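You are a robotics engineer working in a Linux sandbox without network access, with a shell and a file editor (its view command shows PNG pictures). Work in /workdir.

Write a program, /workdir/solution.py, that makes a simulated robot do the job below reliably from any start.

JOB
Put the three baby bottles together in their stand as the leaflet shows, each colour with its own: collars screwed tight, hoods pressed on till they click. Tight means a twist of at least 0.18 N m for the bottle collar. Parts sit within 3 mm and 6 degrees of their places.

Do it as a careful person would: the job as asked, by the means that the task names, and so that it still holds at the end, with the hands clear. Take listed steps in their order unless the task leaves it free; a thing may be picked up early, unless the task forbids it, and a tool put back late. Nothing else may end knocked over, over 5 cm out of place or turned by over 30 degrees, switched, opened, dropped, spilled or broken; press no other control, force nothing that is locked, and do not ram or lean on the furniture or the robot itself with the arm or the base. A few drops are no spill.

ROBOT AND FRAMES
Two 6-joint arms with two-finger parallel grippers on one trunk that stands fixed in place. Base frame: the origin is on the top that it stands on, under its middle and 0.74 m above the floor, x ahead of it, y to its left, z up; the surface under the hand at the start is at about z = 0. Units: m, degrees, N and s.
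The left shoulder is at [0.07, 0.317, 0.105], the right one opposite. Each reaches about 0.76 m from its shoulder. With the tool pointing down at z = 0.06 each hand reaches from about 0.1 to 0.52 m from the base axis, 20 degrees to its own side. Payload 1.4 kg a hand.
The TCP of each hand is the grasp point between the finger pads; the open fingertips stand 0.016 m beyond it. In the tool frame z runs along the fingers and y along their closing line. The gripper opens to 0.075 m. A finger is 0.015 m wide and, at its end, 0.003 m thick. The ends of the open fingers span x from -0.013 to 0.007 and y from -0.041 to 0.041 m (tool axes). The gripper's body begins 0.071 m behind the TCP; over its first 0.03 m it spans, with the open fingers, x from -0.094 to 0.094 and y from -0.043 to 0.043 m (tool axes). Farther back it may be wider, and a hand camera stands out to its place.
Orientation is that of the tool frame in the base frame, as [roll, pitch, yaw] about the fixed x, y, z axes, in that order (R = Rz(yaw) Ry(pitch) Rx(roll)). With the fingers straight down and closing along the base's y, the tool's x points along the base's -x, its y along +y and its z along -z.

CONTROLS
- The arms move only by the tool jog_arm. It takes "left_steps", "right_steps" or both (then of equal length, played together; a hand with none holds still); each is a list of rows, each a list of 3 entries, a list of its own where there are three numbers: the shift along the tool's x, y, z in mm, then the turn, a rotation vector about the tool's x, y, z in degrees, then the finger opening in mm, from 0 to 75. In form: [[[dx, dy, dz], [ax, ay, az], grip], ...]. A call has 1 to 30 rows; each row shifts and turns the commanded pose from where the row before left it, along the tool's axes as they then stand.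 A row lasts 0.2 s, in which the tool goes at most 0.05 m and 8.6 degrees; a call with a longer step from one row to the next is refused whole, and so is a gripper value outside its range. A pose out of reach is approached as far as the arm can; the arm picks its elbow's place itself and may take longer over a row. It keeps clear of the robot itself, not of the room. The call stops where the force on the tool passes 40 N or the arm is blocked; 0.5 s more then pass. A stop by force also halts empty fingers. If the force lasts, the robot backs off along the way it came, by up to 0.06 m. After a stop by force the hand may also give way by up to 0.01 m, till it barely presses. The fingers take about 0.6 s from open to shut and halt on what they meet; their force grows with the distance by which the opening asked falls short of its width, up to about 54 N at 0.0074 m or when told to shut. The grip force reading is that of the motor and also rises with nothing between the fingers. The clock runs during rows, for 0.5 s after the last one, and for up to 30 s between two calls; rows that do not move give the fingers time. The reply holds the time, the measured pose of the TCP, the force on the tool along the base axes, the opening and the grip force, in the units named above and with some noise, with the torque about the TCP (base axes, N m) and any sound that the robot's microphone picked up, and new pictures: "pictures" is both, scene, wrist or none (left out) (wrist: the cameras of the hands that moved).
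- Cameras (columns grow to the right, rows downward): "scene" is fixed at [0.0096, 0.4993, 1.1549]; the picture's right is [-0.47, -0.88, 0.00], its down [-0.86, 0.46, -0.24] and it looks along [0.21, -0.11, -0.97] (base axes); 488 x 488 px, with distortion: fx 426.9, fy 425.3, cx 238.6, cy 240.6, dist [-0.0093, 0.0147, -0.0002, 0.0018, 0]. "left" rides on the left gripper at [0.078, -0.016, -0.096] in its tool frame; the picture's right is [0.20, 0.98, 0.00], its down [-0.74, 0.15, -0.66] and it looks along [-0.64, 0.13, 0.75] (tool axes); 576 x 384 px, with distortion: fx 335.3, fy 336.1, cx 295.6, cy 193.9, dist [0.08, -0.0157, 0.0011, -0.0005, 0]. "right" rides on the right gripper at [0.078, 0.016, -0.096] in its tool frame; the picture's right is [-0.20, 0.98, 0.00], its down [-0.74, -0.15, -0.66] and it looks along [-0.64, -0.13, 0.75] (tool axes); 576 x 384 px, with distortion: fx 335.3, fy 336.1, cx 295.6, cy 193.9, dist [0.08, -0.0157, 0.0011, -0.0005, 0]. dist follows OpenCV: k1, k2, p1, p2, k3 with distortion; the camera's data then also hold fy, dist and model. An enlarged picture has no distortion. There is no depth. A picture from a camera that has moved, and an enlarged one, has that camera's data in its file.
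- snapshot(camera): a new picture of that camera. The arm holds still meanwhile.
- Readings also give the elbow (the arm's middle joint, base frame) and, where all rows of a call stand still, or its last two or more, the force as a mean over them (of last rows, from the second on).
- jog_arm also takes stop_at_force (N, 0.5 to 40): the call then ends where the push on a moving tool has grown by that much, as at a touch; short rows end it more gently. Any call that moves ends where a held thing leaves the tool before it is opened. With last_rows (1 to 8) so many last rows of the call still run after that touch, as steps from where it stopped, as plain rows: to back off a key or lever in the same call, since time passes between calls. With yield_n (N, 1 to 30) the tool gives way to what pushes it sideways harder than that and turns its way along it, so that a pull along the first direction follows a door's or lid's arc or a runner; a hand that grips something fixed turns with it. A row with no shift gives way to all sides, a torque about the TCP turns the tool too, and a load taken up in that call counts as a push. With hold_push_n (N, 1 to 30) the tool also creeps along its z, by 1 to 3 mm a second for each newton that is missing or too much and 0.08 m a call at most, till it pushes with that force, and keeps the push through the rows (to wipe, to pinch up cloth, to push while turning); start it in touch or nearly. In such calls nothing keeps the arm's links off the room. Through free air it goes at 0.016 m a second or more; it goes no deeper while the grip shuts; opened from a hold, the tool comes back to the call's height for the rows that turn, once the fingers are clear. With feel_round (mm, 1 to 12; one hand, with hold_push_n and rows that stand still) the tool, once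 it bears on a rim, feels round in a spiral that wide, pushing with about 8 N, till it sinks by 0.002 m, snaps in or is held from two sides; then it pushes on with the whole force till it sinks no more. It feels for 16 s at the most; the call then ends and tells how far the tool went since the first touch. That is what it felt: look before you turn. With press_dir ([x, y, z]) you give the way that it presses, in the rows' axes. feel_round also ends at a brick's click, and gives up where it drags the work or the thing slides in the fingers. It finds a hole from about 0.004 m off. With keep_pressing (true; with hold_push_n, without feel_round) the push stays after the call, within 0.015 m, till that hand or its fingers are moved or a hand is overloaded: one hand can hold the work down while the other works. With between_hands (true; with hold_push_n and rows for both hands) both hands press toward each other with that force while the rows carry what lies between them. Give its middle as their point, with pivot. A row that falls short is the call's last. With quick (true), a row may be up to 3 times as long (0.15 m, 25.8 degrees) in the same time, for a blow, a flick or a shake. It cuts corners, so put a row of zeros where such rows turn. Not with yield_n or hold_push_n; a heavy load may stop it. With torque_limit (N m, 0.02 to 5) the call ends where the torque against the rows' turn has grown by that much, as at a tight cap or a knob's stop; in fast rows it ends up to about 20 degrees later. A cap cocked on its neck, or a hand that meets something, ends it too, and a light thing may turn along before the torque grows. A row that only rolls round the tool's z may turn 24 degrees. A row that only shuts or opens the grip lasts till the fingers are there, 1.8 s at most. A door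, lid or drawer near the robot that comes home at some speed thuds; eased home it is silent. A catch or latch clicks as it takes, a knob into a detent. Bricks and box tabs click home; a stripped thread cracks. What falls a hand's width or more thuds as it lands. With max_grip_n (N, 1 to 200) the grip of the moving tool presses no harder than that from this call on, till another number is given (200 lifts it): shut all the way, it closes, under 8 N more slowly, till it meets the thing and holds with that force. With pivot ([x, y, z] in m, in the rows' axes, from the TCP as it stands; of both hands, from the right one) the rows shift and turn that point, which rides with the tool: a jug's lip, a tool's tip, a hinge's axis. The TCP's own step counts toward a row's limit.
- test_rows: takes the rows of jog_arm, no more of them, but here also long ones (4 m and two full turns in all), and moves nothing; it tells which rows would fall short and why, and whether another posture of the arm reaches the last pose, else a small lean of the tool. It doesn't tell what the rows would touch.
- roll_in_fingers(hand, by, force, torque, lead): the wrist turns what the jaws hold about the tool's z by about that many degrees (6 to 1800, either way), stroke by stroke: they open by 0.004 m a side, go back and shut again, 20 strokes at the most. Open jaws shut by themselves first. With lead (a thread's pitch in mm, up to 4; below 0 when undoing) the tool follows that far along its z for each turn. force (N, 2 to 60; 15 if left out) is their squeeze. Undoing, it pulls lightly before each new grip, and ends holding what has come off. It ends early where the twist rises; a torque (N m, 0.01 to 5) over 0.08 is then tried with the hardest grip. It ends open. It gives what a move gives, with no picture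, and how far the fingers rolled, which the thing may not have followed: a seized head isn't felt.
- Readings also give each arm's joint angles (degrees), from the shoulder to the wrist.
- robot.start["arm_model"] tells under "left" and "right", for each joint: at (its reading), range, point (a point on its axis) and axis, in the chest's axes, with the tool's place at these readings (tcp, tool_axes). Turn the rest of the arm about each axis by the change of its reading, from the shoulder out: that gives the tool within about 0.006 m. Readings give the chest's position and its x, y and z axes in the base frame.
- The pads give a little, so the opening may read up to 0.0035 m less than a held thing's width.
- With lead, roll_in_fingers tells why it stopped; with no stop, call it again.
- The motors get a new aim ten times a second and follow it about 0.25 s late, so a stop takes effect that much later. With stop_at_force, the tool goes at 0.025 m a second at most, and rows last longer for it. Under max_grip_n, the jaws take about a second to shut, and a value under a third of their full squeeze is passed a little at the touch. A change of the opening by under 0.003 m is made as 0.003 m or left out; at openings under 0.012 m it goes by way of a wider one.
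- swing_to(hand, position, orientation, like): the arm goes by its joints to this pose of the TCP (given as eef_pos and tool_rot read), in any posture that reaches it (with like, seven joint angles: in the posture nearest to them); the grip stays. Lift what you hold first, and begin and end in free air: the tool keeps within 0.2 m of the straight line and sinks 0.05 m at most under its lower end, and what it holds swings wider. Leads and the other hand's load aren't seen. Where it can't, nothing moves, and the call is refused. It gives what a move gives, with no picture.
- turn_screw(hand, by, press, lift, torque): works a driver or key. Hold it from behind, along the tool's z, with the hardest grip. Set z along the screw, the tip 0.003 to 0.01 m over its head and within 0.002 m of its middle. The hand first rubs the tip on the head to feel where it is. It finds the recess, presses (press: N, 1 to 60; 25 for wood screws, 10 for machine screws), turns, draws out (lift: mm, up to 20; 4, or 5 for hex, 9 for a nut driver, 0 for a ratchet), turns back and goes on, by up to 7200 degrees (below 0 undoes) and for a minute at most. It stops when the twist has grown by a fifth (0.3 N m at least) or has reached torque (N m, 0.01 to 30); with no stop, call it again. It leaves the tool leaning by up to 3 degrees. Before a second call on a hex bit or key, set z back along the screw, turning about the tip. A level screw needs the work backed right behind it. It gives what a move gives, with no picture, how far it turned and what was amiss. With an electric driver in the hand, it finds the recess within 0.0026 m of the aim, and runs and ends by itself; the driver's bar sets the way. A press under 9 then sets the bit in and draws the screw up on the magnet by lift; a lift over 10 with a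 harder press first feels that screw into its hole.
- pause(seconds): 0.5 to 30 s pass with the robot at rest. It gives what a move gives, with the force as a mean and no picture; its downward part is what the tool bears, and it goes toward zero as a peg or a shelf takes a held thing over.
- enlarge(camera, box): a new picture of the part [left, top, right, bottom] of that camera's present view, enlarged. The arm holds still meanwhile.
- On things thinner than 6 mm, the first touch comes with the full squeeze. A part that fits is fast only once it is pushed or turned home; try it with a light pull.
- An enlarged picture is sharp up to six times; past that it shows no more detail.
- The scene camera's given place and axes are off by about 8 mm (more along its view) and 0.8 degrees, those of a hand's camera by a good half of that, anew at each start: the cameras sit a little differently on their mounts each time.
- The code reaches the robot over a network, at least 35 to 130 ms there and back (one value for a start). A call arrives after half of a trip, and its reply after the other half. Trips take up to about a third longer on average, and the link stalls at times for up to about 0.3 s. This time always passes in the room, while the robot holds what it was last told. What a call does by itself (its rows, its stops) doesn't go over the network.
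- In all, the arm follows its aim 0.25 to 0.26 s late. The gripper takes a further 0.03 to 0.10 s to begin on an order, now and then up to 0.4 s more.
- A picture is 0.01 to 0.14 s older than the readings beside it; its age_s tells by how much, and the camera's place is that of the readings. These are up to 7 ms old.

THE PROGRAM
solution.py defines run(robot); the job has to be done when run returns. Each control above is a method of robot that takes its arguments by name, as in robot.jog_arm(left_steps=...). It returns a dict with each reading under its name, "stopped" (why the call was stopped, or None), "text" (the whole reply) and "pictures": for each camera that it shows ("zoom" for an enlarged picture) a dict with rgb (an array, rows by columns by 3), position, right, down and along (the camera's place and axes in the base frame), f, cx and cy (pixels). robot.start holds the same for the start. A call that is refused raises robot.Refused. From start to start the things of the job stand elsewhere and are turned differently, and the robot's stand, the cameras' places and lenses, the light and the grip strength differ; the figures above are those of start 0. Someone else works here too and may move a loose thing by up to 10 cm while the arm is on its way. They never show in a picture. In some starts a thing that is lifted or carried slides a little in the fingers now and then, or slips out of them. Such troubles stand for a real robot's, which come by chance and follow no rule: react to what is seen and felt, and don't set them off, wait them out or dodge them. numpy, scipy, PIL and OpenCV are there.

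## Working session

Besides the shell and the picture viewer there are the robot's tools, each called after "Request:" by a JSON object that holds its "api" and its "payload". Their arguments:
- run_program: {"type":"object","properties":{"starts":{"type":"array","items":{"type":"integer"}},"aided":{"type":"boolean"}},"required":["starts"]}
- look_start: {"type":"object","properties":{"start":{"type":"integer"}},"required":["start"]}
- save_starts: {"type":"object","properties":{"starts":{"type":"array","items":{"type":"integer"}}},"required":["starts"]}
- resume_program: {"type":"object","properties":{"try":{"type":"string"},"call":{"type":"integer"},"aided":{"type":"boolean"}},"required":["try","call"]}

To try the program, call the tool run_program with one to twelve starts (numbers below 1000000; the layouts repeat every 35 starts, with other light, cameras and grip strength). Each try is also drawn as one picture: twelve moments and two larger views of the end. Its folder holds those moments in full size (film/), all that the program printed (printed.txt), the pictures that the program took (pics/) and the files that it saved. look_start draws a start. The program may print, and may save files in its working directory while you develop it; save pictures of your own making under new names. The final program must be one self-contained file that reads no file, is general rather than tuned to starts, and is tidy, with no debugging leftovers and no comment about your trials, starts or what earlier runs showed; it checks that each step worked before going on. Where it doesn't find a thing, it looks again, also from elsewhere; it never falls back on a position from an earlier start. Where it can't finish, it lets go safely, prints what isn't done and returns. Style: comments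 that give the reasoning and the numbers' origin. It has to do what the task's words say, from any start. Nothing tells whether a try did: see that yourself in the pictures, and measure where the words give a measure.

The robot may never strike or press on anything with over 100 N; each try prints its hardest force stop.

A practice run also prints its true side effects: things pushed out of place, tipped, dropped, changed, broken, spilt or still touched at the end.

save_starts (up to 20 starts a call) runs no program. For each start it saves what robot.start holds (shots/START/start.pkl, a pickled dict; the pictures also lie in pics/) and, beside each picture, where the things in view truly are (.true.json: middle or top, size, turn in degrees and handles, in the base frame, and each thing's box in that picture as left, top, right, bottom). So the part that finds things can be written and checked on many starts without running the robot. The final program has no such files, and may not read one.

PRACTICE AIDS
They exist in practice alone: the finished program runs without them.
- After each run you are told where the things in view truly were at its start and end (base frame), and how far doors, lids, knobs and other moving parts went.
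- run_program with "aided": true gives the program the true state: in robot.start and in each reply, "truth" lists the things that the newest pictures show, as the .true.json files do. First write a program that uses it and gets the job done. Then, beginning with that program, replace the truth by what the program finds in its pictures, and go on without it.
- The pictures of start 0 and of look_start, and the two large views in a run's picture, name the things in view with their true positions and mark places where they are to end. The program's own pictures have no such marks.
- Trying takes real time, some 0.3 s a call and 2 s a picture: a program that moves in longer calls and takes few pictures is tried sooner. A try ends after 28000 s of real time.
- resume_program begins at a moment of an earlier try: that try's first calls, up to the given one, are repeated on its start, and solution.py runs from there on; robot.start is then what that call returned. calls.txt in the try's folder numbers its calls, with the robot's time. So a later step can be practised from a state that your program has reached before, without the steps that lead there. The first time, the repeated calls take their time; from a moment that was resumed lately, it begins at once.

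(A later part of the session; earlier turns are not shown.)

Request:
{"api": "run_program", "payload": {"starts": [2047,2048,2049,2050,2051,2052,2053,2054,2055,2056,2057,2058]}}

```text
start 2047: the program ran to its end; ended at 1372 s after 786 calls; force stops 0; side effects: none; picture: runs/063_start2047/film.png
truly, at the start (base frame, m): bottle stand middle [0.347, 0.172, 0.016], turned -180.0 degrees; baby bottle middle [0.441, 0.477, 0.063], turned -100.0 degrees; bottle vent middle [0.311, 0.438, 0.02], turned -98.0 degrees; bottle teat middle [0.158, 0.409, 0.019], turned 33.0 degrees; baby bottle middle [0.622, 0.484, 0.026], turned -82.0 degrees; bottle vent middle [0.447, 0.301, 0.02], turned -41.0 degrees; bottle teat middle [0.324, 0.335, 0.027], turned 77.0 degrees; baby bottle middle [0.292, 0.585, 0.026], turned 6.0 degrees; bottle vent middle [0.454, 0.374, 0.02], turned 20.0 degrees; bottle teat middle [0.527, 0.295, 0.027], turned -19.0 degrees; bottle collar middle [0.529, -0.218, 0.022], turned 62.0 degrees; teat hood middle [0.388, -0.333, 0.032], turned -35.0 degrees; bottle collar middle [0.297, -0.204, 0.022], turned 25.0 degrees; teat hood middle [0.477, -0.332, 0.032], turned -19.0 degrees; bottle collar middle [0.368, -0.11, 0.019], turned 167.0 degrees; drying board middle [0.383, -0.245, 0.004], turned -91.0 degrees
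truly, at the end (base frame, m): bottle stand middle [0.347, 0.171, 0.016], turned -180.0 degrees; baby bottle middle [0.436, 0.171, 0.064], turned -159.0 degrees; bottle vent middle [0.26, 0.171, 0.09], turned 43.0 degrees; baby bottle middle [0.348, 0.17, 0.064], turned -157.0 degrees; baby bottle middle [0.259, 0.171, 0.064], turned -46.0 degrees; bottle vent middle [0.436, 0.171, 0.09], turned -16.0 degrees; bottle collar middle [0.436, 0.171, 0.12], turned -1.0 degrees; teat hood middle [0.436, 0.171, 0.15], turned -2.0 degrees; bottle collar middle [0.348, 0.17, 0.12], turned -38.0 degrees; teat hood middle [0.348, 0.17, 0.15], turned 68.0 degrees; bottle collar middle [0.259, 0.171, 0.12], turned 114.0 degrees; teat hood middle [0.259, 0.171, 0.15], turned -61.0 degrees; drip dish middle [0.095, 0.765, 0.023], turned -90.0 degrees; wooden knob middle [0.008, 0.765, 0.028], turned -90.0 degrees; drying board middle [0.377, 0.384, 0.022], turned -90.0 degrees; drying board middle [0.055, 0.81, 0.004], turned -90.0 degrees
pink bottle placed
green bottle placed
yellow bottle placed
blue vent placed
blue vent placed
blue vent placed
beige teat placed
beige teat placed
beige teat placed
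green collar placed
yellow collar placed
pink collar placed
green collar tight
pink collar tight
yellow collar tight
green hood placed
pink hood placed
yellow hood placed
green hood clicked
pink hood clicked
yellow hood clicked
green bottle done
pink bottle done
yellow bottle done

start 2048: the program ran to its end; ended at 1389 s after 832 calls; force stops 0; side effects: none; picture: runs/063_start2048/film.png
truly, at the start (base frame, m): bottle stand middle [0.332, 0.06, 0.016], turned 25.0 degrees; baby bottle middle [0.382, 0.411, 0.063], turned -49.0 degrees; bottle vent middle [0.225, 0.262, 0.012], turned -117.0 degrees; bottle teat middle [0.205, 0.403, 0.024], turned 92.0 degrees; baby bottle middle [0.373, 0.592, 0.026], turned 1.0 degrees; bottle vent middle [0.432, 0.275, 0.016], turned -1.0 degrees; bottle teat middle [0.333, 0.325, 0.027], turned 1.0 degrees; baby bottle middle [0.287, 0.468, 0.063], turned -80.0 degrees; bottle vent middle [0.504, 0.436, 0.02], turned -170.0 degrees; bottle teat middle [0.491, 0.255, 0.023], turned 149.0 degrees; bottle collar middle [0.476, -0.246, 0.022], turned -62.0 degrees; teat hood middle [0.392, -0.384, 0.029], turned 12.0 degrees; bottle collar middle [0.229, -0.214, 0.022], turned 160.0 degrees; teat hood middle [0.478, -0.329, 0.032], turned 98.0 degrees; bottle collar middle [0.37, -0.166, 0.022], turned -94.0 degrees; teat hood middle [0.284, -0.338, 0.032], turned 46.0 degrees
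truly, at the end (base frame, m): bottle stand middle [0.333, 0.06, 0.016], turned 25.0 degrees; bottle vent middle [0.413, 0.098, 0.09], turned 25.0 degrees; baby bottle middle [0.333, 0.061, 0.064], turned -158.0 degrees; bottle teat middle [0.333, 0.061, 0.146], turned 142.0 degrees; baby bottle middle [0.413, 0.098, 0.064], turned 165.0 degrees; bottle teat middle [0.413, 0.099, 0.146], turned 163.0 degrees; bottle collar middle [0.333, 0.061, 0.12], turned -59.0 degrees; teat hood middle [0.333, 0.061, 0.15], turned 151.0 degrees; bottle collar middle [0.413, 0.098, 0.12], turned -171.0 degrees; teat hood middle [0.413, 0.098, 0.15], turned 17.0 degrees; drying board middle [0.373, 0.389, 0.022], turned -90.0 degrees; drip dish middle [0.095, 0.765, 0.023], turned -90.0 degrees; wooden knob middle [0.008, 0.765, 0.028], turned -90.0 degrees; drying board middle [0.362, -0.253, 0.004], turned -88.0 degrees; drying board middle [0.055, 0.81, 0.004], turned -90.0 degrees; yellow towel middle [0.284, 0.796, 0.015], its own corners [[0.179, 0.669, 0.001], [0.37, 0.678, 0.002], [0.381, 0.919, 0.001], [0.188, 0.913, 0.001]], 33% lying open
pink bottle placed
yellow bottle placed
green bottle placed
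blue vent placed
blue vent placed
blue vent placed
beige teat placed
beige teat placed
beige teat placed
green collar placed
pink collar placed
yellow collar placed
green collar tight
pink collar tight
yellow collar tight
green hood placed
pink hood placed
yellow hood placed
green hood clicked
pink hood clicked
yellow hood clicked
green bottle done
pink bottle done
yellow bottle done

start 2049: the program ran to its end; ended at 1354 s after 815 calls; force stops 0; side effects: none; picture: runs/063_start2049/film.png
truly, at the start (base frame, m): bottle stand middle [0.385, 0.194, 0.016], turned -165.0 degrees; baby bottle middle [0.623, 0.512, 0.026], turned -85.0 degrees; bottle vent middle [0.261, 0.625, 0.017], turned -30.0 degrees; bottle teat middle [0.198, 0.384, 0.023], turned 119.0 degrees; baby bottle middle [0.477, 0.599, 0.063], turned 157.0 degrees; bottle vent middle [0.336, 0.483, 0.02], turned 168.0 degrees; bottle teat middle [0.427, 0.404, 0.027], turned -70.0 degrees; baby bottle middle [0.12, 0.523, 0.026], turned -100.0 degrees; bottle vent middle [0.335, 0.438, 0.02], turned -89.0 degrees; bottle teat middle [0.509, 0.391, 0.027], turned 171.0 degrees; bottle collar middle [0.443, -0.111, 0.022], turned 137.0 degrees; teat hood middle [0.327, -0.211, 0.032], turned -62.0 degrees; bottle collar middle [0.228, -0.271, 0.02], turned -111.0 degrees; teat hood middle [0.516, -0.216, 0.032], turned -177.0 degrees; bottle collar middle [0.439, -0.27, 0.02], turned 39.0 degrees; teat hood middle [0.228, -0.178, 0.032], turned -25.0 degrees
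truly, at the end (base frame, m): bottle stand middle [0.385, 0.194, 0.016], turned -165.0 degrees; baby bottle middle [0.471, 0.216, 0.064], turned 126.0 degrees; bottle vent middle [0.3, 0.172, 0.09], turned 67.0 degrees; baby bottle middle [0.385, 0.194, 0.064], turned 53.0 degrees; bottle vent middle [0.386, 0.194, 0.09], turned -30.0 degrees; baby bottle middle [0.3, 0.172, 0.064], turned 34.0 degrees; bottle vent middle [0.471, 0.216, 0.09], turned 70.0 degrees; bottle collar middle [0.471, 0.216, 0.12], turned 53.0 degrees; teat hood middle [0.471, 0.216, 0.15], turned 27.0 degrees; bottle collar middle [0.385, 0.194, 0.12], turned 124.0 degrees; teat hood middle [0.385, 0.194, 0.15], turned -142.0 degrees; bottle collar middle [0.3, 0.172, 0.12], turned 54.0 degrees; teat hood middle [0.3, 0.172, 0.15], turned 25.0 degrees; drying board middle [0.379, 0.488, 0.022], turned -89.0 degrees; drip dish middle [0.095, 0.865, 0.023], turned -90.0 degrees; wooden knob middle [0.008, 0.865, 0.028], turned -90.0 degrees
green bottle placed
yellow bottle placed
pink bottle placed
blue vent placed
blue vent placed
blue vent placed
trouble: the left arm was stopped in row 6 (left hand): the held thing left the tool; the commanded pose is now the measured one
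beige teat placed
beige teat placed
trouble: the left arm was stopped in row 4 (left hand): the held thing left the tool; the commanded pose is now the measured one
beige teat placed
green collar placed
pink collar placed
yellow collar placed
green collar tight
pink collar tight
yellow collar tight
green hood placed
pink hood placed
yellow hood placed
green hood clicked
pink hood clicked
yellow hood clicked
green bottle done
pink bottle done
yellow bottle done

start 2050: the program ran to its end; ended at 1315 s after 767 calls; force stops 0; side effects: none; picture: runs/063_start2050/film.png
truly, at the start (base frame, m): bottle stand middle [0.367, 0.23, 0.016], turned 109.0 degrees; baby bottle middle [0.254, 0.621, 0.063], turned -112.0 degrees; bottle vent middle [0.173, 0.495, 0.02], turned -118.0 degrees; bottle teat middle [0.069, 0.473, 0.019], turned 159.0 degrees; baby bottle middle [0.349, 0.637, 0.063], turned 124.0 degrees; bottle vent middle [0.399, 0.425, 0.016], turned 156.0 degrees; bottle teat middle [0.301, 0.406, 0.024], turned 3.0 degrees; baby bottle middle [0.024, 0.625, 0.026], turned -94.0 degrees; bottle vent middle [0.394, 0.54, 0.02], turned -115.0 degrees; bottle teat middle [0.233, 0.43, 0.027], turned 157.0 degrees; bottle collar middle [0.382, -0.095, 0.022], turned 122.0 degrees; teat hood middle [0.355, -0.184, 0.032], turned -76.0 degrees; bottle collar middle [0.082, -0.094, 0.018], turned -43.0 degrees; teat hood middle [0.284, 0.031, 0.032], turned 168.0 degrees; bottle collar middle [0.268, -0.057, 0.022], turned 135.0 degrees; teat hood middle [0.172, -0.075, 0.032], turned -125.0 degrees
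truly, at the end (base frame, m): bottle stand middle [0.367, 0.23, 0.016], turned 109.0 degrees; baby bottle middle [0.397, 0.146, 0.064], turned 141.0 degrees; baby bottle middle [0.368, 0.23, 0.064], turned 42.0 degrees; baby bottle middle [0.339, 0.313, 0.064], turned 44.0 degrees; bottle collar middle [0.397, 0.146, 0.12], turned 36.0 degrees; teat hood middle [0.397, 0.146, 0.15], turned -65.0 degrees; bottle collar middle [0.368, 0.23, 0.12], turned -73.0 degrees; teat hood middle [0.368, 0.23, 0.15], turned -155.0 degrees; bottle collar middle [0.339, 0.313, 0.12], turned 53.0 degrees; teat hood middle [0.339, 0.313, 0.15], turned -45.0 degrees; drying board middle [0.276, 0.536, 0.022], turned -90.0 degrees
green bottle placed
pink bottle placed
yellow bottle placed
blue vent placed
blue vent placed
blue vent placed
beige teat placed
beige teat placed
beige teat placed
pink collar placed
yellow collar placed
green collar placed
green collar tight
pink collar tight
yellow collar tight
green hood placed
pink hood placed
yellow hood placed
green hood clicked
pink hood clicked
yellow hood clicked
green bottle done
pink bottle done
yellow bottle done

start 2051: the program ran to its end; ended at 1248 s after 720 calls; force stops 0; side effects: none; picture: runs/063_start2051/film.png
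truly, at the start (base frame, m): bottle stand middle [0.328, 0.212, 0.016], turned 166.0 degrees; baby bottle middle [0.364, 0.651, 0.063], turned 75.0 degrees; bottle vent middle [0.131, 0.619, 0.012], turned 69.0 degrees; bottle teat middle [0.12, 0.458, 0.019], turned 168.0 degrees; baby bottle middle [0.448, 0.697, 0.063], turned -167.0 degrees; bottle vent middle [0.312, 0.476, 0.017], turned -180.0 degrees; bottle teat middle [0.388, 0.451, 0.019], turned -127.0 degrees; baby bottle middle [0.177, 0.669, 0.063], turned 76.0 degrees; bottle vent middle [0.345, 0.711, 0.016], turned -126.0 degrees; bottle teat middle [0.284, 0.58, 0.027], turned -142.0 degrees; bottle collar middle [0.473, 0.032, 0.02], turned 85.0 degrees; teat hood middle [0.28, -0.176, 0.03], turned -144.0 degrees; bottle collar middle [0.162, 0.031, 0.022], turned -167.0 degrees; teat hood middle [0.427, -0.122, 0.032], turned 127.0 degrees; teat hood middle [0.148, -0.124, 0.029], turned 24.0 degrees; leaflet middle [0.614, 0.249, 0.133], turned -90.0 degrees
truly, at the end (base frame, m): bottle stand middle [0.329, 0.212, 0.016], turned 166.0 degrees; baby bottle middle [0.415, 0.191, 0.064], turned 23.0 degrees; baby bottle middle [0.329, 0.211, 0.064], turned 138.0 degrees; baby bottle middle [0.244, 0.233, 0.064], turned -1.0 degrees; teat hood middle [0.415, 0.191, 0.15], turned -55.0 degrees; teat hood middle [0.329, 0.211, 0.15], turned 154.0 degrees; bottle collar middle [0.244, 0.233, 0.12], turned 68.0 degrees; teat hood middle [0.244, 0.233, 0.15], turned 166.0 degrees; drying board middle [0.335, 0.59, 0.022], turned -88.0 degrees
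green bottle placed
pink bottle placed
yellow bottle placed
blue vent placed
blue vent placed
blue vent placed
beige teat placed
beige teat placed
beige teat placed
green collar placed
pink collar placed
yellow collar placed
green collar tight
pink collar tight
yellow collar tight
green hood placed
pink hood placed
yellow hood placed
green hood clicked
pink hood clicked
yellow hood clicked
green bottle done
pink bottle done
yellow bottle done

start 2052: the program ran to its end; ended at 1446 s after 816 calls; force stops 0; side effects: none; picture: runs/063_start2052/film.png
truly, at the start (base frame, m): bottle stand middle [0.321, 0.164, 0.016], turned -140.0 degrees; baby bottle middle [0.325, 0.55, 0.063], turned -90.0 degrees; bottle vent middle [0.061, 0.587, 0.012], turned -23.0 degrees; bottle teat middle [0.254, 0.537, 0.027], turned 132.0 degrees; baby bottle middle [0.451, 0.392, 0.063], turned 135.0 degrees; bottle vent middle [0.37, 0.459, 0.02], turned -143.0 degrees; bottle teat middle [0.437, 0.574, 0.027], turned 78.0 degrees; baby bottle middle [0.092, 0.455, 0.055], turned -28.0 degrees; bottle vent middle [0.299, 0.372, 0.016], turned 132.0 degrees; bottle teat middle [0.339, 0.622, 0.023], turned -141.0 degrees; bottle collar middle [0.393, -0.261, 0.022], turned 83.0 degrees; teat hood middle [0.492, -0.143, 0.03], turned 65.0 degrees; bottle collar middle [0.154, -0.111, 0.02], turned 135.0 degrees; teat hood middle [0.396, -0.165, 0.032], turned -150.0 degrees; bottle collar middle [0.307, -0.016, 0.019], turned 97.0 degrees; teat hood middle [0.211, -0.234, 0.032], turned 55.0 degrees
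truly, at the end (base frame, m): bottle stand middle [0.321, 0.164, 0.016], turned -140.0 degrees; baby bottle middle [0.389, 0.221, 0.064], turned -150.0 degrees; baby bottle middle [0.322, 0.164, 0.064], turned 75.0 degrees; baby bottle middle [0.254, 0.107, 0.064], turned 180.0 degrees; bottle collar middle [0.389, 0.221, 0.12], turned -28.0 degrees; teat hood middle [0.389, 0.221, 0.15], turned 61.0 degrees; bottle collar middle [0.322, 0.164, 0.12], turned 173.0 degrees; teat hood middle [0.322, 0.164, 0.15], turned -125.0 degrees; bottle collar middle [0.254, 0.107, 0.12], turned -102.0 degrees; teat hood middle [0.254, 0.107, 0.15], turned 89.0 degrees; drying board middle [0.325, 0.485, 0.022], turned -90.0 degrees; drying board middle [0.322, -0.15, 0.004], turned -87.0 degrees
green bottle placed
pink bottle placed
yellow bottle placed
blue vent placed
blue vent placed
blue vent placed
beige teat placed
beige teat placed
beige teat placed
green collar placed
pink collar placed
trouble: the yellow collar is no longer where it was
yellow collar placed
green collar tight
pink collar tight
yellow collar tight
green hood placed
pink hood placed
yellow hood placed
green hood clicked
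pink hood clicked
yellow hood clicked
green bottle done
pink bottle done
yellow bottle done

start 2053: the program ran to its end; ended at 1358 s after 773 calls; force stops 0; side effects: none; picture: runs/063_start2053/film.png
truly, at the start (base frame, m): bottle stand middle [0.375, 0.157, 0.016], turned 94.0 degrees; baby bottle middle [0.366, 0.688, 0.026], turned -177.0 degrees; bottle vent middle [0.211, 0.423, 0.016], turned -133.0 degrees; bottle teat middle [0.228, 0.375, 0.027], turned -179.0 degrees; baby bottle middle [0.363, 0.518, 0.063], turned -77.0 degrees; bottle vent middle [0.49, 0.622, 0.017], turned -52.0 degrees; bottle teat middle [0.433, 0.368, 0.027], turned 59.0 degrees; baby bottle middle [0.139, 0.5, 0.026], turned 98.0 degrees; bottle vent middle [0.493, 0.478, 0.02], turned -139.0 degrees; bottle teat middle [0.518, 0.353, 0.023], turned 169.0 degrees; bottle collar middle [0.49, -0.027, 0.02], turned -180.0 degrees; teat hood middle [0.508, -0.266, 0.028], turned -95.0 degrees; bottle collar middle [0.231, -0.128, 0.022], turned -172.0 degrees; teat hood middle [0.426, -0.164, 0.032], turned -15.0 degrees; bottle collar middle [0.349, -0.067, 0.022], turned 12.0 degrees; teat hood middle [0.204, -0.224, 0.032], turned 150.0 degrees
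truly, at the end (base frame, m): bottle stand middle [0.376, 0.157, 0.016], turned 95.0 degrees; baby bottle middle [0.383, 0.069, 0.064], turned -178.0 degrees; bottle vent middle [0.376, 0.157, 0.09], turned 49.0 degrees; baby bottle middle [0.376, 0.157, 0.064], turned -178.0 degrees; baby bottle middle [0.369, 0.245, 0.064], turned 128.0 degrees; bottle collar middle [0.383, 0.069, 0.12], turned 67.0 degrees; teat hood middle [0.383, 0.069, 0.15], turned -19.0 degrees; bottle collar middle [0.376, 0.157, 0.12], turned 127.0 degrees; teat hood middle [0.376, 0.157, 0.15], turned 14.0 degrees; bottle collar middle [0.369, 0.245, 0.12], turned -52.0 degrees; teat hood middle [0.369, 0.245, 0.15], turned -149.0 degrees; drying board middle [0.375, 0.485, 0.022], turned -90.0 degrees; drip dish middle [0.095, 0.865, 0.023], turned -90.0 degrees; wooden knob middle [0.008, 0.865, 0.028], turned -90.0 degrees
green bottle placed
yellow bottle placed
pink bottle placed
blue vent placed
blue vent placed
blue vent placed
beige teat placed
beige teat placed
beige teat placed
green collar placed
pink collar placed
yellow collar placed
green collar tight
pink collar tight
yellow collar tight
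green hood placed
pink hood placed
yellow hood placed
green hood clicked
pink hood clicked
yellow hood clicked
green bottle done
pink bottle done
yellow bottle done

start 2054: the program ran to its end; ended at 1278 s after 768 calls; force stops 0; side effects: none; picture: runs/063_start2054/film.png
truly, at the start (base frame, m): bottle stand middle [0.296, 0.119, 0.016], turned 29.0 degrees; baby bottle middle [0.504, 0.516, 0.063], turned 127.0 degrees; bottle vent middle [0.196, 0.483, 0.016], turned -98.0 degrees; bottle teat middle [0.213, 0.362, 0.027], turned 5.0 degrees; baby bottle middle [0.329, 0.44, 0.063], turned -8.0 degrees; bottle vent middle [0.391, 0.613, 0.017], turned 9.0 degrees; bottle teat middle [0.365, 0.359, 0.027], turned -167.0 degrees; baby bottle middle [0.279, 0.523, 0.063], turned -172.0 degrees; bottle vent middle [0.488, 0.668, 0.012], turned -165.0 degrees; bottle teat middle [0.402, 0.45, 0.027], turned 19.0 degrees; bottle collar middle [0.509, -0.039, 0.022], turned 23.0 degrees; teat hood middle [0.373, -0.232, 0.032], turned 12.0 degrees; bottle collar middle [0.167, -0.197, 0.014], turned 133.0 degrees; teat hood middle [0.514, -0.265, 0.03], turned 175.0 degrees; bottle collar middle [0.426, -0.086, 0.022], turned 177.0 degrees; teat hood middle [0.309, -0.116, 0.032], turned 161.0 degrees
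truly, at the end (base frame, m): bottle stand middle [0.298, 0.119, 0.016], turned 29.0 degrees; baby bottle middle [0.222, 0.076, 0.064], turned 28.0 degrees; baby bottle middle [0.298, 0.12, 0.064], turned -106.0 degrees; baby bottle middle [0.375, 0.162, 0.064], turned 108.0 degrees; bottle collar middle [0.222, 0.076, 0.12], turned -48.0 degrees; teat hood middle [0.222, 0.076, 0.15], turned 69.0 degrees; bottle collar middle [0.298, 0.12, 0.12], turned 109.0 degrees; teat hood middle [0.298, 0.12, 0.15], turned -77.0 degrees; bottle collar middle [0.375, 0.162, 0.12], turned 82.0 degrees; teat hood middle [0.375, 0.162, 0.15], turned -143.0 degrees; drying board middle [0.361, 0.471, 0.022], turned -84.0 degrees; drip dish middle [0.095, 0.865, 0.023], turned -90.0 degrees; wooden knob middle [0.008, 0.865, 0.028], turned -90.0 degrees
green bottle placed
pink bottle placed
yellow bottle placed
blue vent placed
blue vent placed
trouble: the left arm does not reach
blue vent placed
trouble: the beige teat has slipped
beige teat placed
trouble: the beige teat does not sit in its place
beige teat placed
beige teat placed
green collar placed
pink collar placed
yellow collar placed
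green collar tight
pink collar tight
yellow collar tight
green hood placed
pink hood placed
yellow hood placed
green hood clicked
pink hood clicked
yellow hood clicked
green bottle done
pink bottle done
yellow bottle done

start 2055: the program ran to its end; ended at 1318 s after 751 calls; force stops 0; side effects: none; picture: runs/063_start2055/film.png
truly, at the start (base frame, m): bottle stand middle [0.32, -0.088, 0.016], turned 27.0 degrees; baby bottle middle [0.329, 0.348, 0.063], turned 82.0 degrees; bottle vent middle [0.166, 0.093, 0.012], turned 142.0 degrees; bottle teat middle [0.016, 0.124, 0.019], turned 136.0 degrees; baby bottle middle [0.352, 0.179, 0.063], turned -123.0 degrees; bottle vent middle [0.505, 0.337, 0.017], turned -83.0 degrees; bottle teat middle [0.261, 0.208, 0.027], turned -75.0 degrees; baby bottle middle [0.234, 0.325, 0.063], turned -173.0 degrees; bottle vent middle [0.452, 0.145, 0.019], turned -3.0 degrees; bottle teat middle [0.495, 0.215, 0.024], turned 119.0 degrees; bottle collar middle [0.386, -0.53, 0.019], turned 43.0 degrees; teat hood middle [0.268, -0.382, 0.032], turned -97.0 degrees; teat hood middle [0.453, -0.392, 0.032], turned 70.0 degrees; bottle collar middle [0.341, -0.269, 0.02], turned -127.0 degrees; teat hood middle [0.098, -0.489, 0.024], turned 9.0 degrees; drying board middle [0.325, 0.235, 0.022], turned -90.0 degrees
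truly, at the end (base frame, m): bottle stand middle [0.321, -0.089, 0.016], turned 27.0 degrees; baby bottle middle [0.243, -0.128, 0.064], turned -22.0 degrees; bottle vent middle [0.243, -0.128, 0.09], turned 56.0 degrees; bottle teat middle [0.399, -0.049, 0.146], turned 108.0 degrees; baby bottle middle [0.321, -0.088, 0.064], turned 179.0 degrees; bottle vent middle [0.399, -0.049, 0.09], turned 86.0 degrees; bottle teat middle [0.321, -0.088, 0.146], turned -173.0 degrees; baby bottle middle [0.4, -0.049, 0.064], turned 89.0 degrees; bottle vent middle [0.321, -0.088, 0.09], turned 11.0 degrees; bottle teat middle [0.243, -0.127, 0.146], turned 39.0 degrees; bottle collar middle [0.243, -0.128, 0.12], turned 55.0 degrees; teat hood middle [0.243, -0.128, 0.15], turned -115.0 degrees; bottle collar middle [0.321, -0.088, 0.12], turned -134.0 degrees; teat hood middle [0.321, -0.088, 0.15], turned 123.0 degrees; bottle collar middle [0.4, -0.049, 0.12], turned 80.0 degrees; teat hood middle [0.4, -0.049, 0.15], turned -142.0 degrees
green bottle placed
pink bottle placed
yellow bottle placed
blue vent placed
blue vent placed
blue vent placed
beige teat placed
beige teat placed
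beige teat placed
green collar placed
pink collar placed
yellow collar placed
green collar tight
pink collar tight
yellow collar tight
green hood placed
pink hood placed
yellow hood placed
green hood clicked
yellow hood clicked
green bottle done
pink bottle done
yellow bottle done

start 2056: the program ran to its end; ended at 1393 s after 798 calls; force stops 0; side effects: none; picture: runs/063_start2056/film.png
truly, at the start (base frame, m): bottle stand middle [0.328, -0.014, 0.016], turned 39.0 degrees; baby bottle middle [0.352, 0.487, 0.026], turned 2.0 degrees; bottle vent middle [0.196, 0.304, 0.012], turned 176.0 degrees; bottle teat middle [0.094, 0.151, 0.019], turned -35.0 degrees; baby bottle middle [0.438, 0.361, 0.063], turned 122.0 degrees; bottle vent middle [0.352, 0.251, 0.02], turned -141.0 degrees; bottle teat middle [0.53, 0.175, 0.027], turned -167.0 degrees; baby bottle middle [0.266, 0.48, 0.026], turned -2.0 degrees; bottle vent middle [0.523, 0.287, 0.016], turned 81.0 degrees; bottle teat middle [0.458, 0.205, 0.027], turned 54.0 degrees; bottle collar middle [0.543, -0.348, 0.022], turned 179.0 degrees; teat hood middle [0.404, -0.315, 0.032], turned -123.0 degrees; bottle collar middle [0.239, -0.24, 0.019], turned 85.0 degrees; teat hood middle [0.326, -0.396, 0.032], turned 111.0 degrees; bottle collar middle [0.439, -0.238, 0.019], turned 173.0 degrees; teat hood middle [0.212, -0.363, 0.029], turned -101.0 degrees
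truly, at the end (base frame, m): bottle stand middle [0.329, -0.013, 0.016], turned 40.0 degrees; baby bottle middle [0.262, -0.071, 0.064], turned 93.0 degrees; baby bottle middle [0.329, -0.013, 0.064], turned 41.0 degrees; baby bottle middle [0.396, 0.043, 0.064], turned 117.0 degrees; bottle collar middle [0.262, -0.071, 0.12], turned 32.0 degrees; teat hood middle [0.262, -0.071, 0.15], turned -88.0 degrees; teat hood middle [0.329, -0.013, 0.15], turned -131.0 degrees; bottle collar middle [0.396, 0.043, 0.12], turned 15.0 degrees; teat hood middle [0.396, 0.043, 0.15], turned 161.0 degrees; drip dish middle [0.095, 0.665, 0.023], turned -90.0 degrees; wooden knob middle [0.008, 0.665, 0.028], turned -90.0 degrees; drying board middle [0.055, 0.71, 0.004], turned -90.0 degrees; yellow towel middle [0.284, 0.695, 0.014], its own corners [[0.158, 0.566, 0.001], [0.37, 0.578, 0.002], [0.381, 0.819, 0.001], [0.188, 0.813, 0.001]], 34% lying open; drip grid middle [0.095, 0.762, 0.017], turned -90.0 degrees; brush head middle [0.008, 0.762, 0.029], turned -90.0 degrees; drying board middle [0.384, -0.368, 0.004], turned -93.0 degrees
green bottle placed
pink bottle placed
yellow bottle placed
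blue vent placed
blue vent placed
blue vent placed
beige teat placed
beige teat placed
beige teat placed
green collar placed
pink collar placed
yellow collar placed
green collar tight
trouble: the pink collar does not get tight
yellow collar tight
pink collar tight
green hood placed
pink hood placed
yellow hood placed
green hood clicked
pink hood clicked
yellow hood clicked
green bottle done
pink bottle done
yellow bottle done

start 2057: the program ran to its end; ended at 1356 s after 796 calls; force stops 0; side effects: none; picture: runs/063_start2057/film.png
truly, at the start (base frame, m): bottle stand middle [0.326, -0.14, 0.016], turned -20.0 degrees; baby bottle middle [0.359, 0.272, 0.063], turned 83.0 degrees; bottle vent middle [0.2, 0.074, 0.017], turned 90.0 degrees; bottle teat middle [0.159, 0.133, 0.019], turned -99.0 degrees; bottle vent middle [0.388, 0.146, 0.02], turned -86.0 degrees; bottle teat middle [0.5, 0.316, 0.023], turned 94.0 degrees; baby bottle middle [0.226, 0.138, 0.063], turned 173.0 degrees; bottle vent middle [0.464, 0.191, 0.02], turned -51.0 degrees; bottle collar middle [0.453, -0.431, 0.022], turned -48.0 degrees; teat hood middle [0.429, -0.539, 0.032], turned 47.0 degrees; bottle collar middle [0.282, -0.337, 0.022], turned -62.0 degrees; teat hood middle [0.551, -0.557, 0.028], turned 27.0 degrees; bottle collar middle [0.372, -0.331, 0.02], turned 117.0 degrees; teat hood middle [0.148, -0.443, 0.024], turned 106.0 degrees; drying board middle [0.379, 0.186, 0.022], turned -92.0 degrees; drying board middle [0.374, -0.459, 0.004], turned -92.0 degrees
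truly, at the end (base frame, m): bottle stand middle [0.327, -0.14, 0.016], turned -20.0 degrees; baby bottle middle [0.244, -0.11, 0.064], turned -2.0 degrees; baby bottle middle [0.327, -0.14, 0.064], turned 71.0 degrees; baby bottle middle [0.409, -0.17, 0.064], turned 41.0 degrees; bottle teat middle [0.327, -0.14, 0.146], turned 2.0 degrees; bottle collar middle [0.244, -0.11, 0.12], turned -92.0 degrees; teat hood middle [0.244, -0.11, 0.15], turned 98.0 degrees; bottle collar middle [0.327, -0.14, 0.12], turned 111.0 degrees; teat hood middle [0.327, -0.14, 0.15], turned 83.0 degrees; teat hood middle [0.409, -0.17, 0.15], turned 116.0 degrees; drip dish middle [0.095, 0.565, 0.023], turned -90.0 degrees; wooden knob middle [0.008, 0.565, 0.028], turned -90.0 degrees; drying board middle [0.055, 0.61, 0.004], turned -90.0 degrees; drip grid middle [0.095, 0.662, 0.017], turned -90.0 degrees; yellow towel middle [0.284, 0.596, 0.015], its own corners [[0.179, 0.469, 0.001], [0.37, 0.478, 0.002], [0.381, 0.719, 0.001], [0.188, 0.713, 0.001]], 33% lying open; brush head middle [0.008, 0.662, 0.029], turned -90.0 degrees
pink bottle placed
yellow bottle placed
green bottle placed
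blue vent placed
blue vent placed
blue vent placed
trouble: the right arm was stopped in row 3 (right hand): the held thing left the tool; the commanded pose is now the measured one
beige teat placed
beige teat placed
beige teat placed
green collar placed
pink collar placed
yellow collar placed
green collar tight
pink collar tight
yellow collar tight
green hood placed
pink hood placed
yellow hood placed
green hood clicked
pink hood clicked
yellow hood clicked
green bottle done
pink bottle done
yellow bottle done

start 2058: the program ran to its end; ended at 1326 s after 784 calls; force stops 0; side effects: none; picture: runs/063_start2058/film.png
truly, at the start (base frame, m): bottle stand middle [0.279, 0.203, 0.016], turned -174.0 degrees; baby bottle middle [0.25, 0.711, 0.063], turned 0.0 degrees; bottle vent middle [0.064, 0.676, 0.012], turned 92.0 degrees; bottle teat middle [0.134, 0.564, 0.027], turned -35.0 degrees; baby bottle middle [0.368, 0.7, 0.063], turned 17.0 degrees; bottle vent middle [0.227, 0.582, 0.02], turned 145.0 degrees; bottle teat middle [0.448, 0.532, 0.019], turned -101.0 degrees; baby bottle middle [0.15, 0.642, 0.063], turned -13.0 degrees; bottle vent middle [0.206, 0.477, 0.016], turned 90.0 degrees; bottle teat middle [0.325, 0.493, 0.027], turned 151.0 degrees; bottle collar middle [0.293, 0.083, 0.019], turned -130.0 degrees; teat hood middle [0.284, -0.144, 0.032], turned 56.0 degrees; bottle collar middle [0.139, -0.176, 0.022], turned 12.0 degrees; teat hood middle [0.409, -0.109, 0.032], turned 50.0 degrees; teat hood middle [0.105, -0.059, 0.032], turned -165.0 degrees; leaflet middle [0.565, 0.25, 0.133], turned -88.0 degrees
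truly, at the end (base frame, m): bottle stand middle [0.279, 0.203, 0.016], turned -174.0 degrees; baby bottle middle [0.367, 0.212, 0.064], turned -139.0 degrees; baby bottle middle [0.279, 0.203, 0.064], turned -100.0 degrees; bottle vent middle [0.279, 0.203, 0.09], turned 0.0 degrees; baby bottle middle [0.192, 0.195, 0.064], turned -122.0 degrees; bottle collar middle [0.367, 0.212, 0.12], turned 96.0 degrees; teat hood middle [0.367, 0.212, 0.15], turned 106.0 degrees; bottle collar middle [0.279, 0.203, 0.12], turned -2.0 degrees; teat hood middle [0.279, 0.203, 0.15], turned 70.0 degrees; bottle collar middle [0.192, 0.195, 0.12], turned 69.0 degrees; teat hood middle [0.192, 0.195, 0.15], turned 154.0 degrees; drying board middle [0.264, 0.594, 0.022], turned -95.0 degrees
green bottle placed
pink bottle placed
yellow bottle placed
blue vent placed
blue vent placed
blue vent placed
beige teat placed
beige teat placed
beige teat placed
green collar placed
pink collar placed
yellow collar placed
green collar tight
pink collar tight
yellow collar tight
green hood placed
pink hood placed
yellow hood placed
green hood clicked
pink hood clicked
yellow hood clicked
green bottle done
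pink bottle done
yellow bottle done
```

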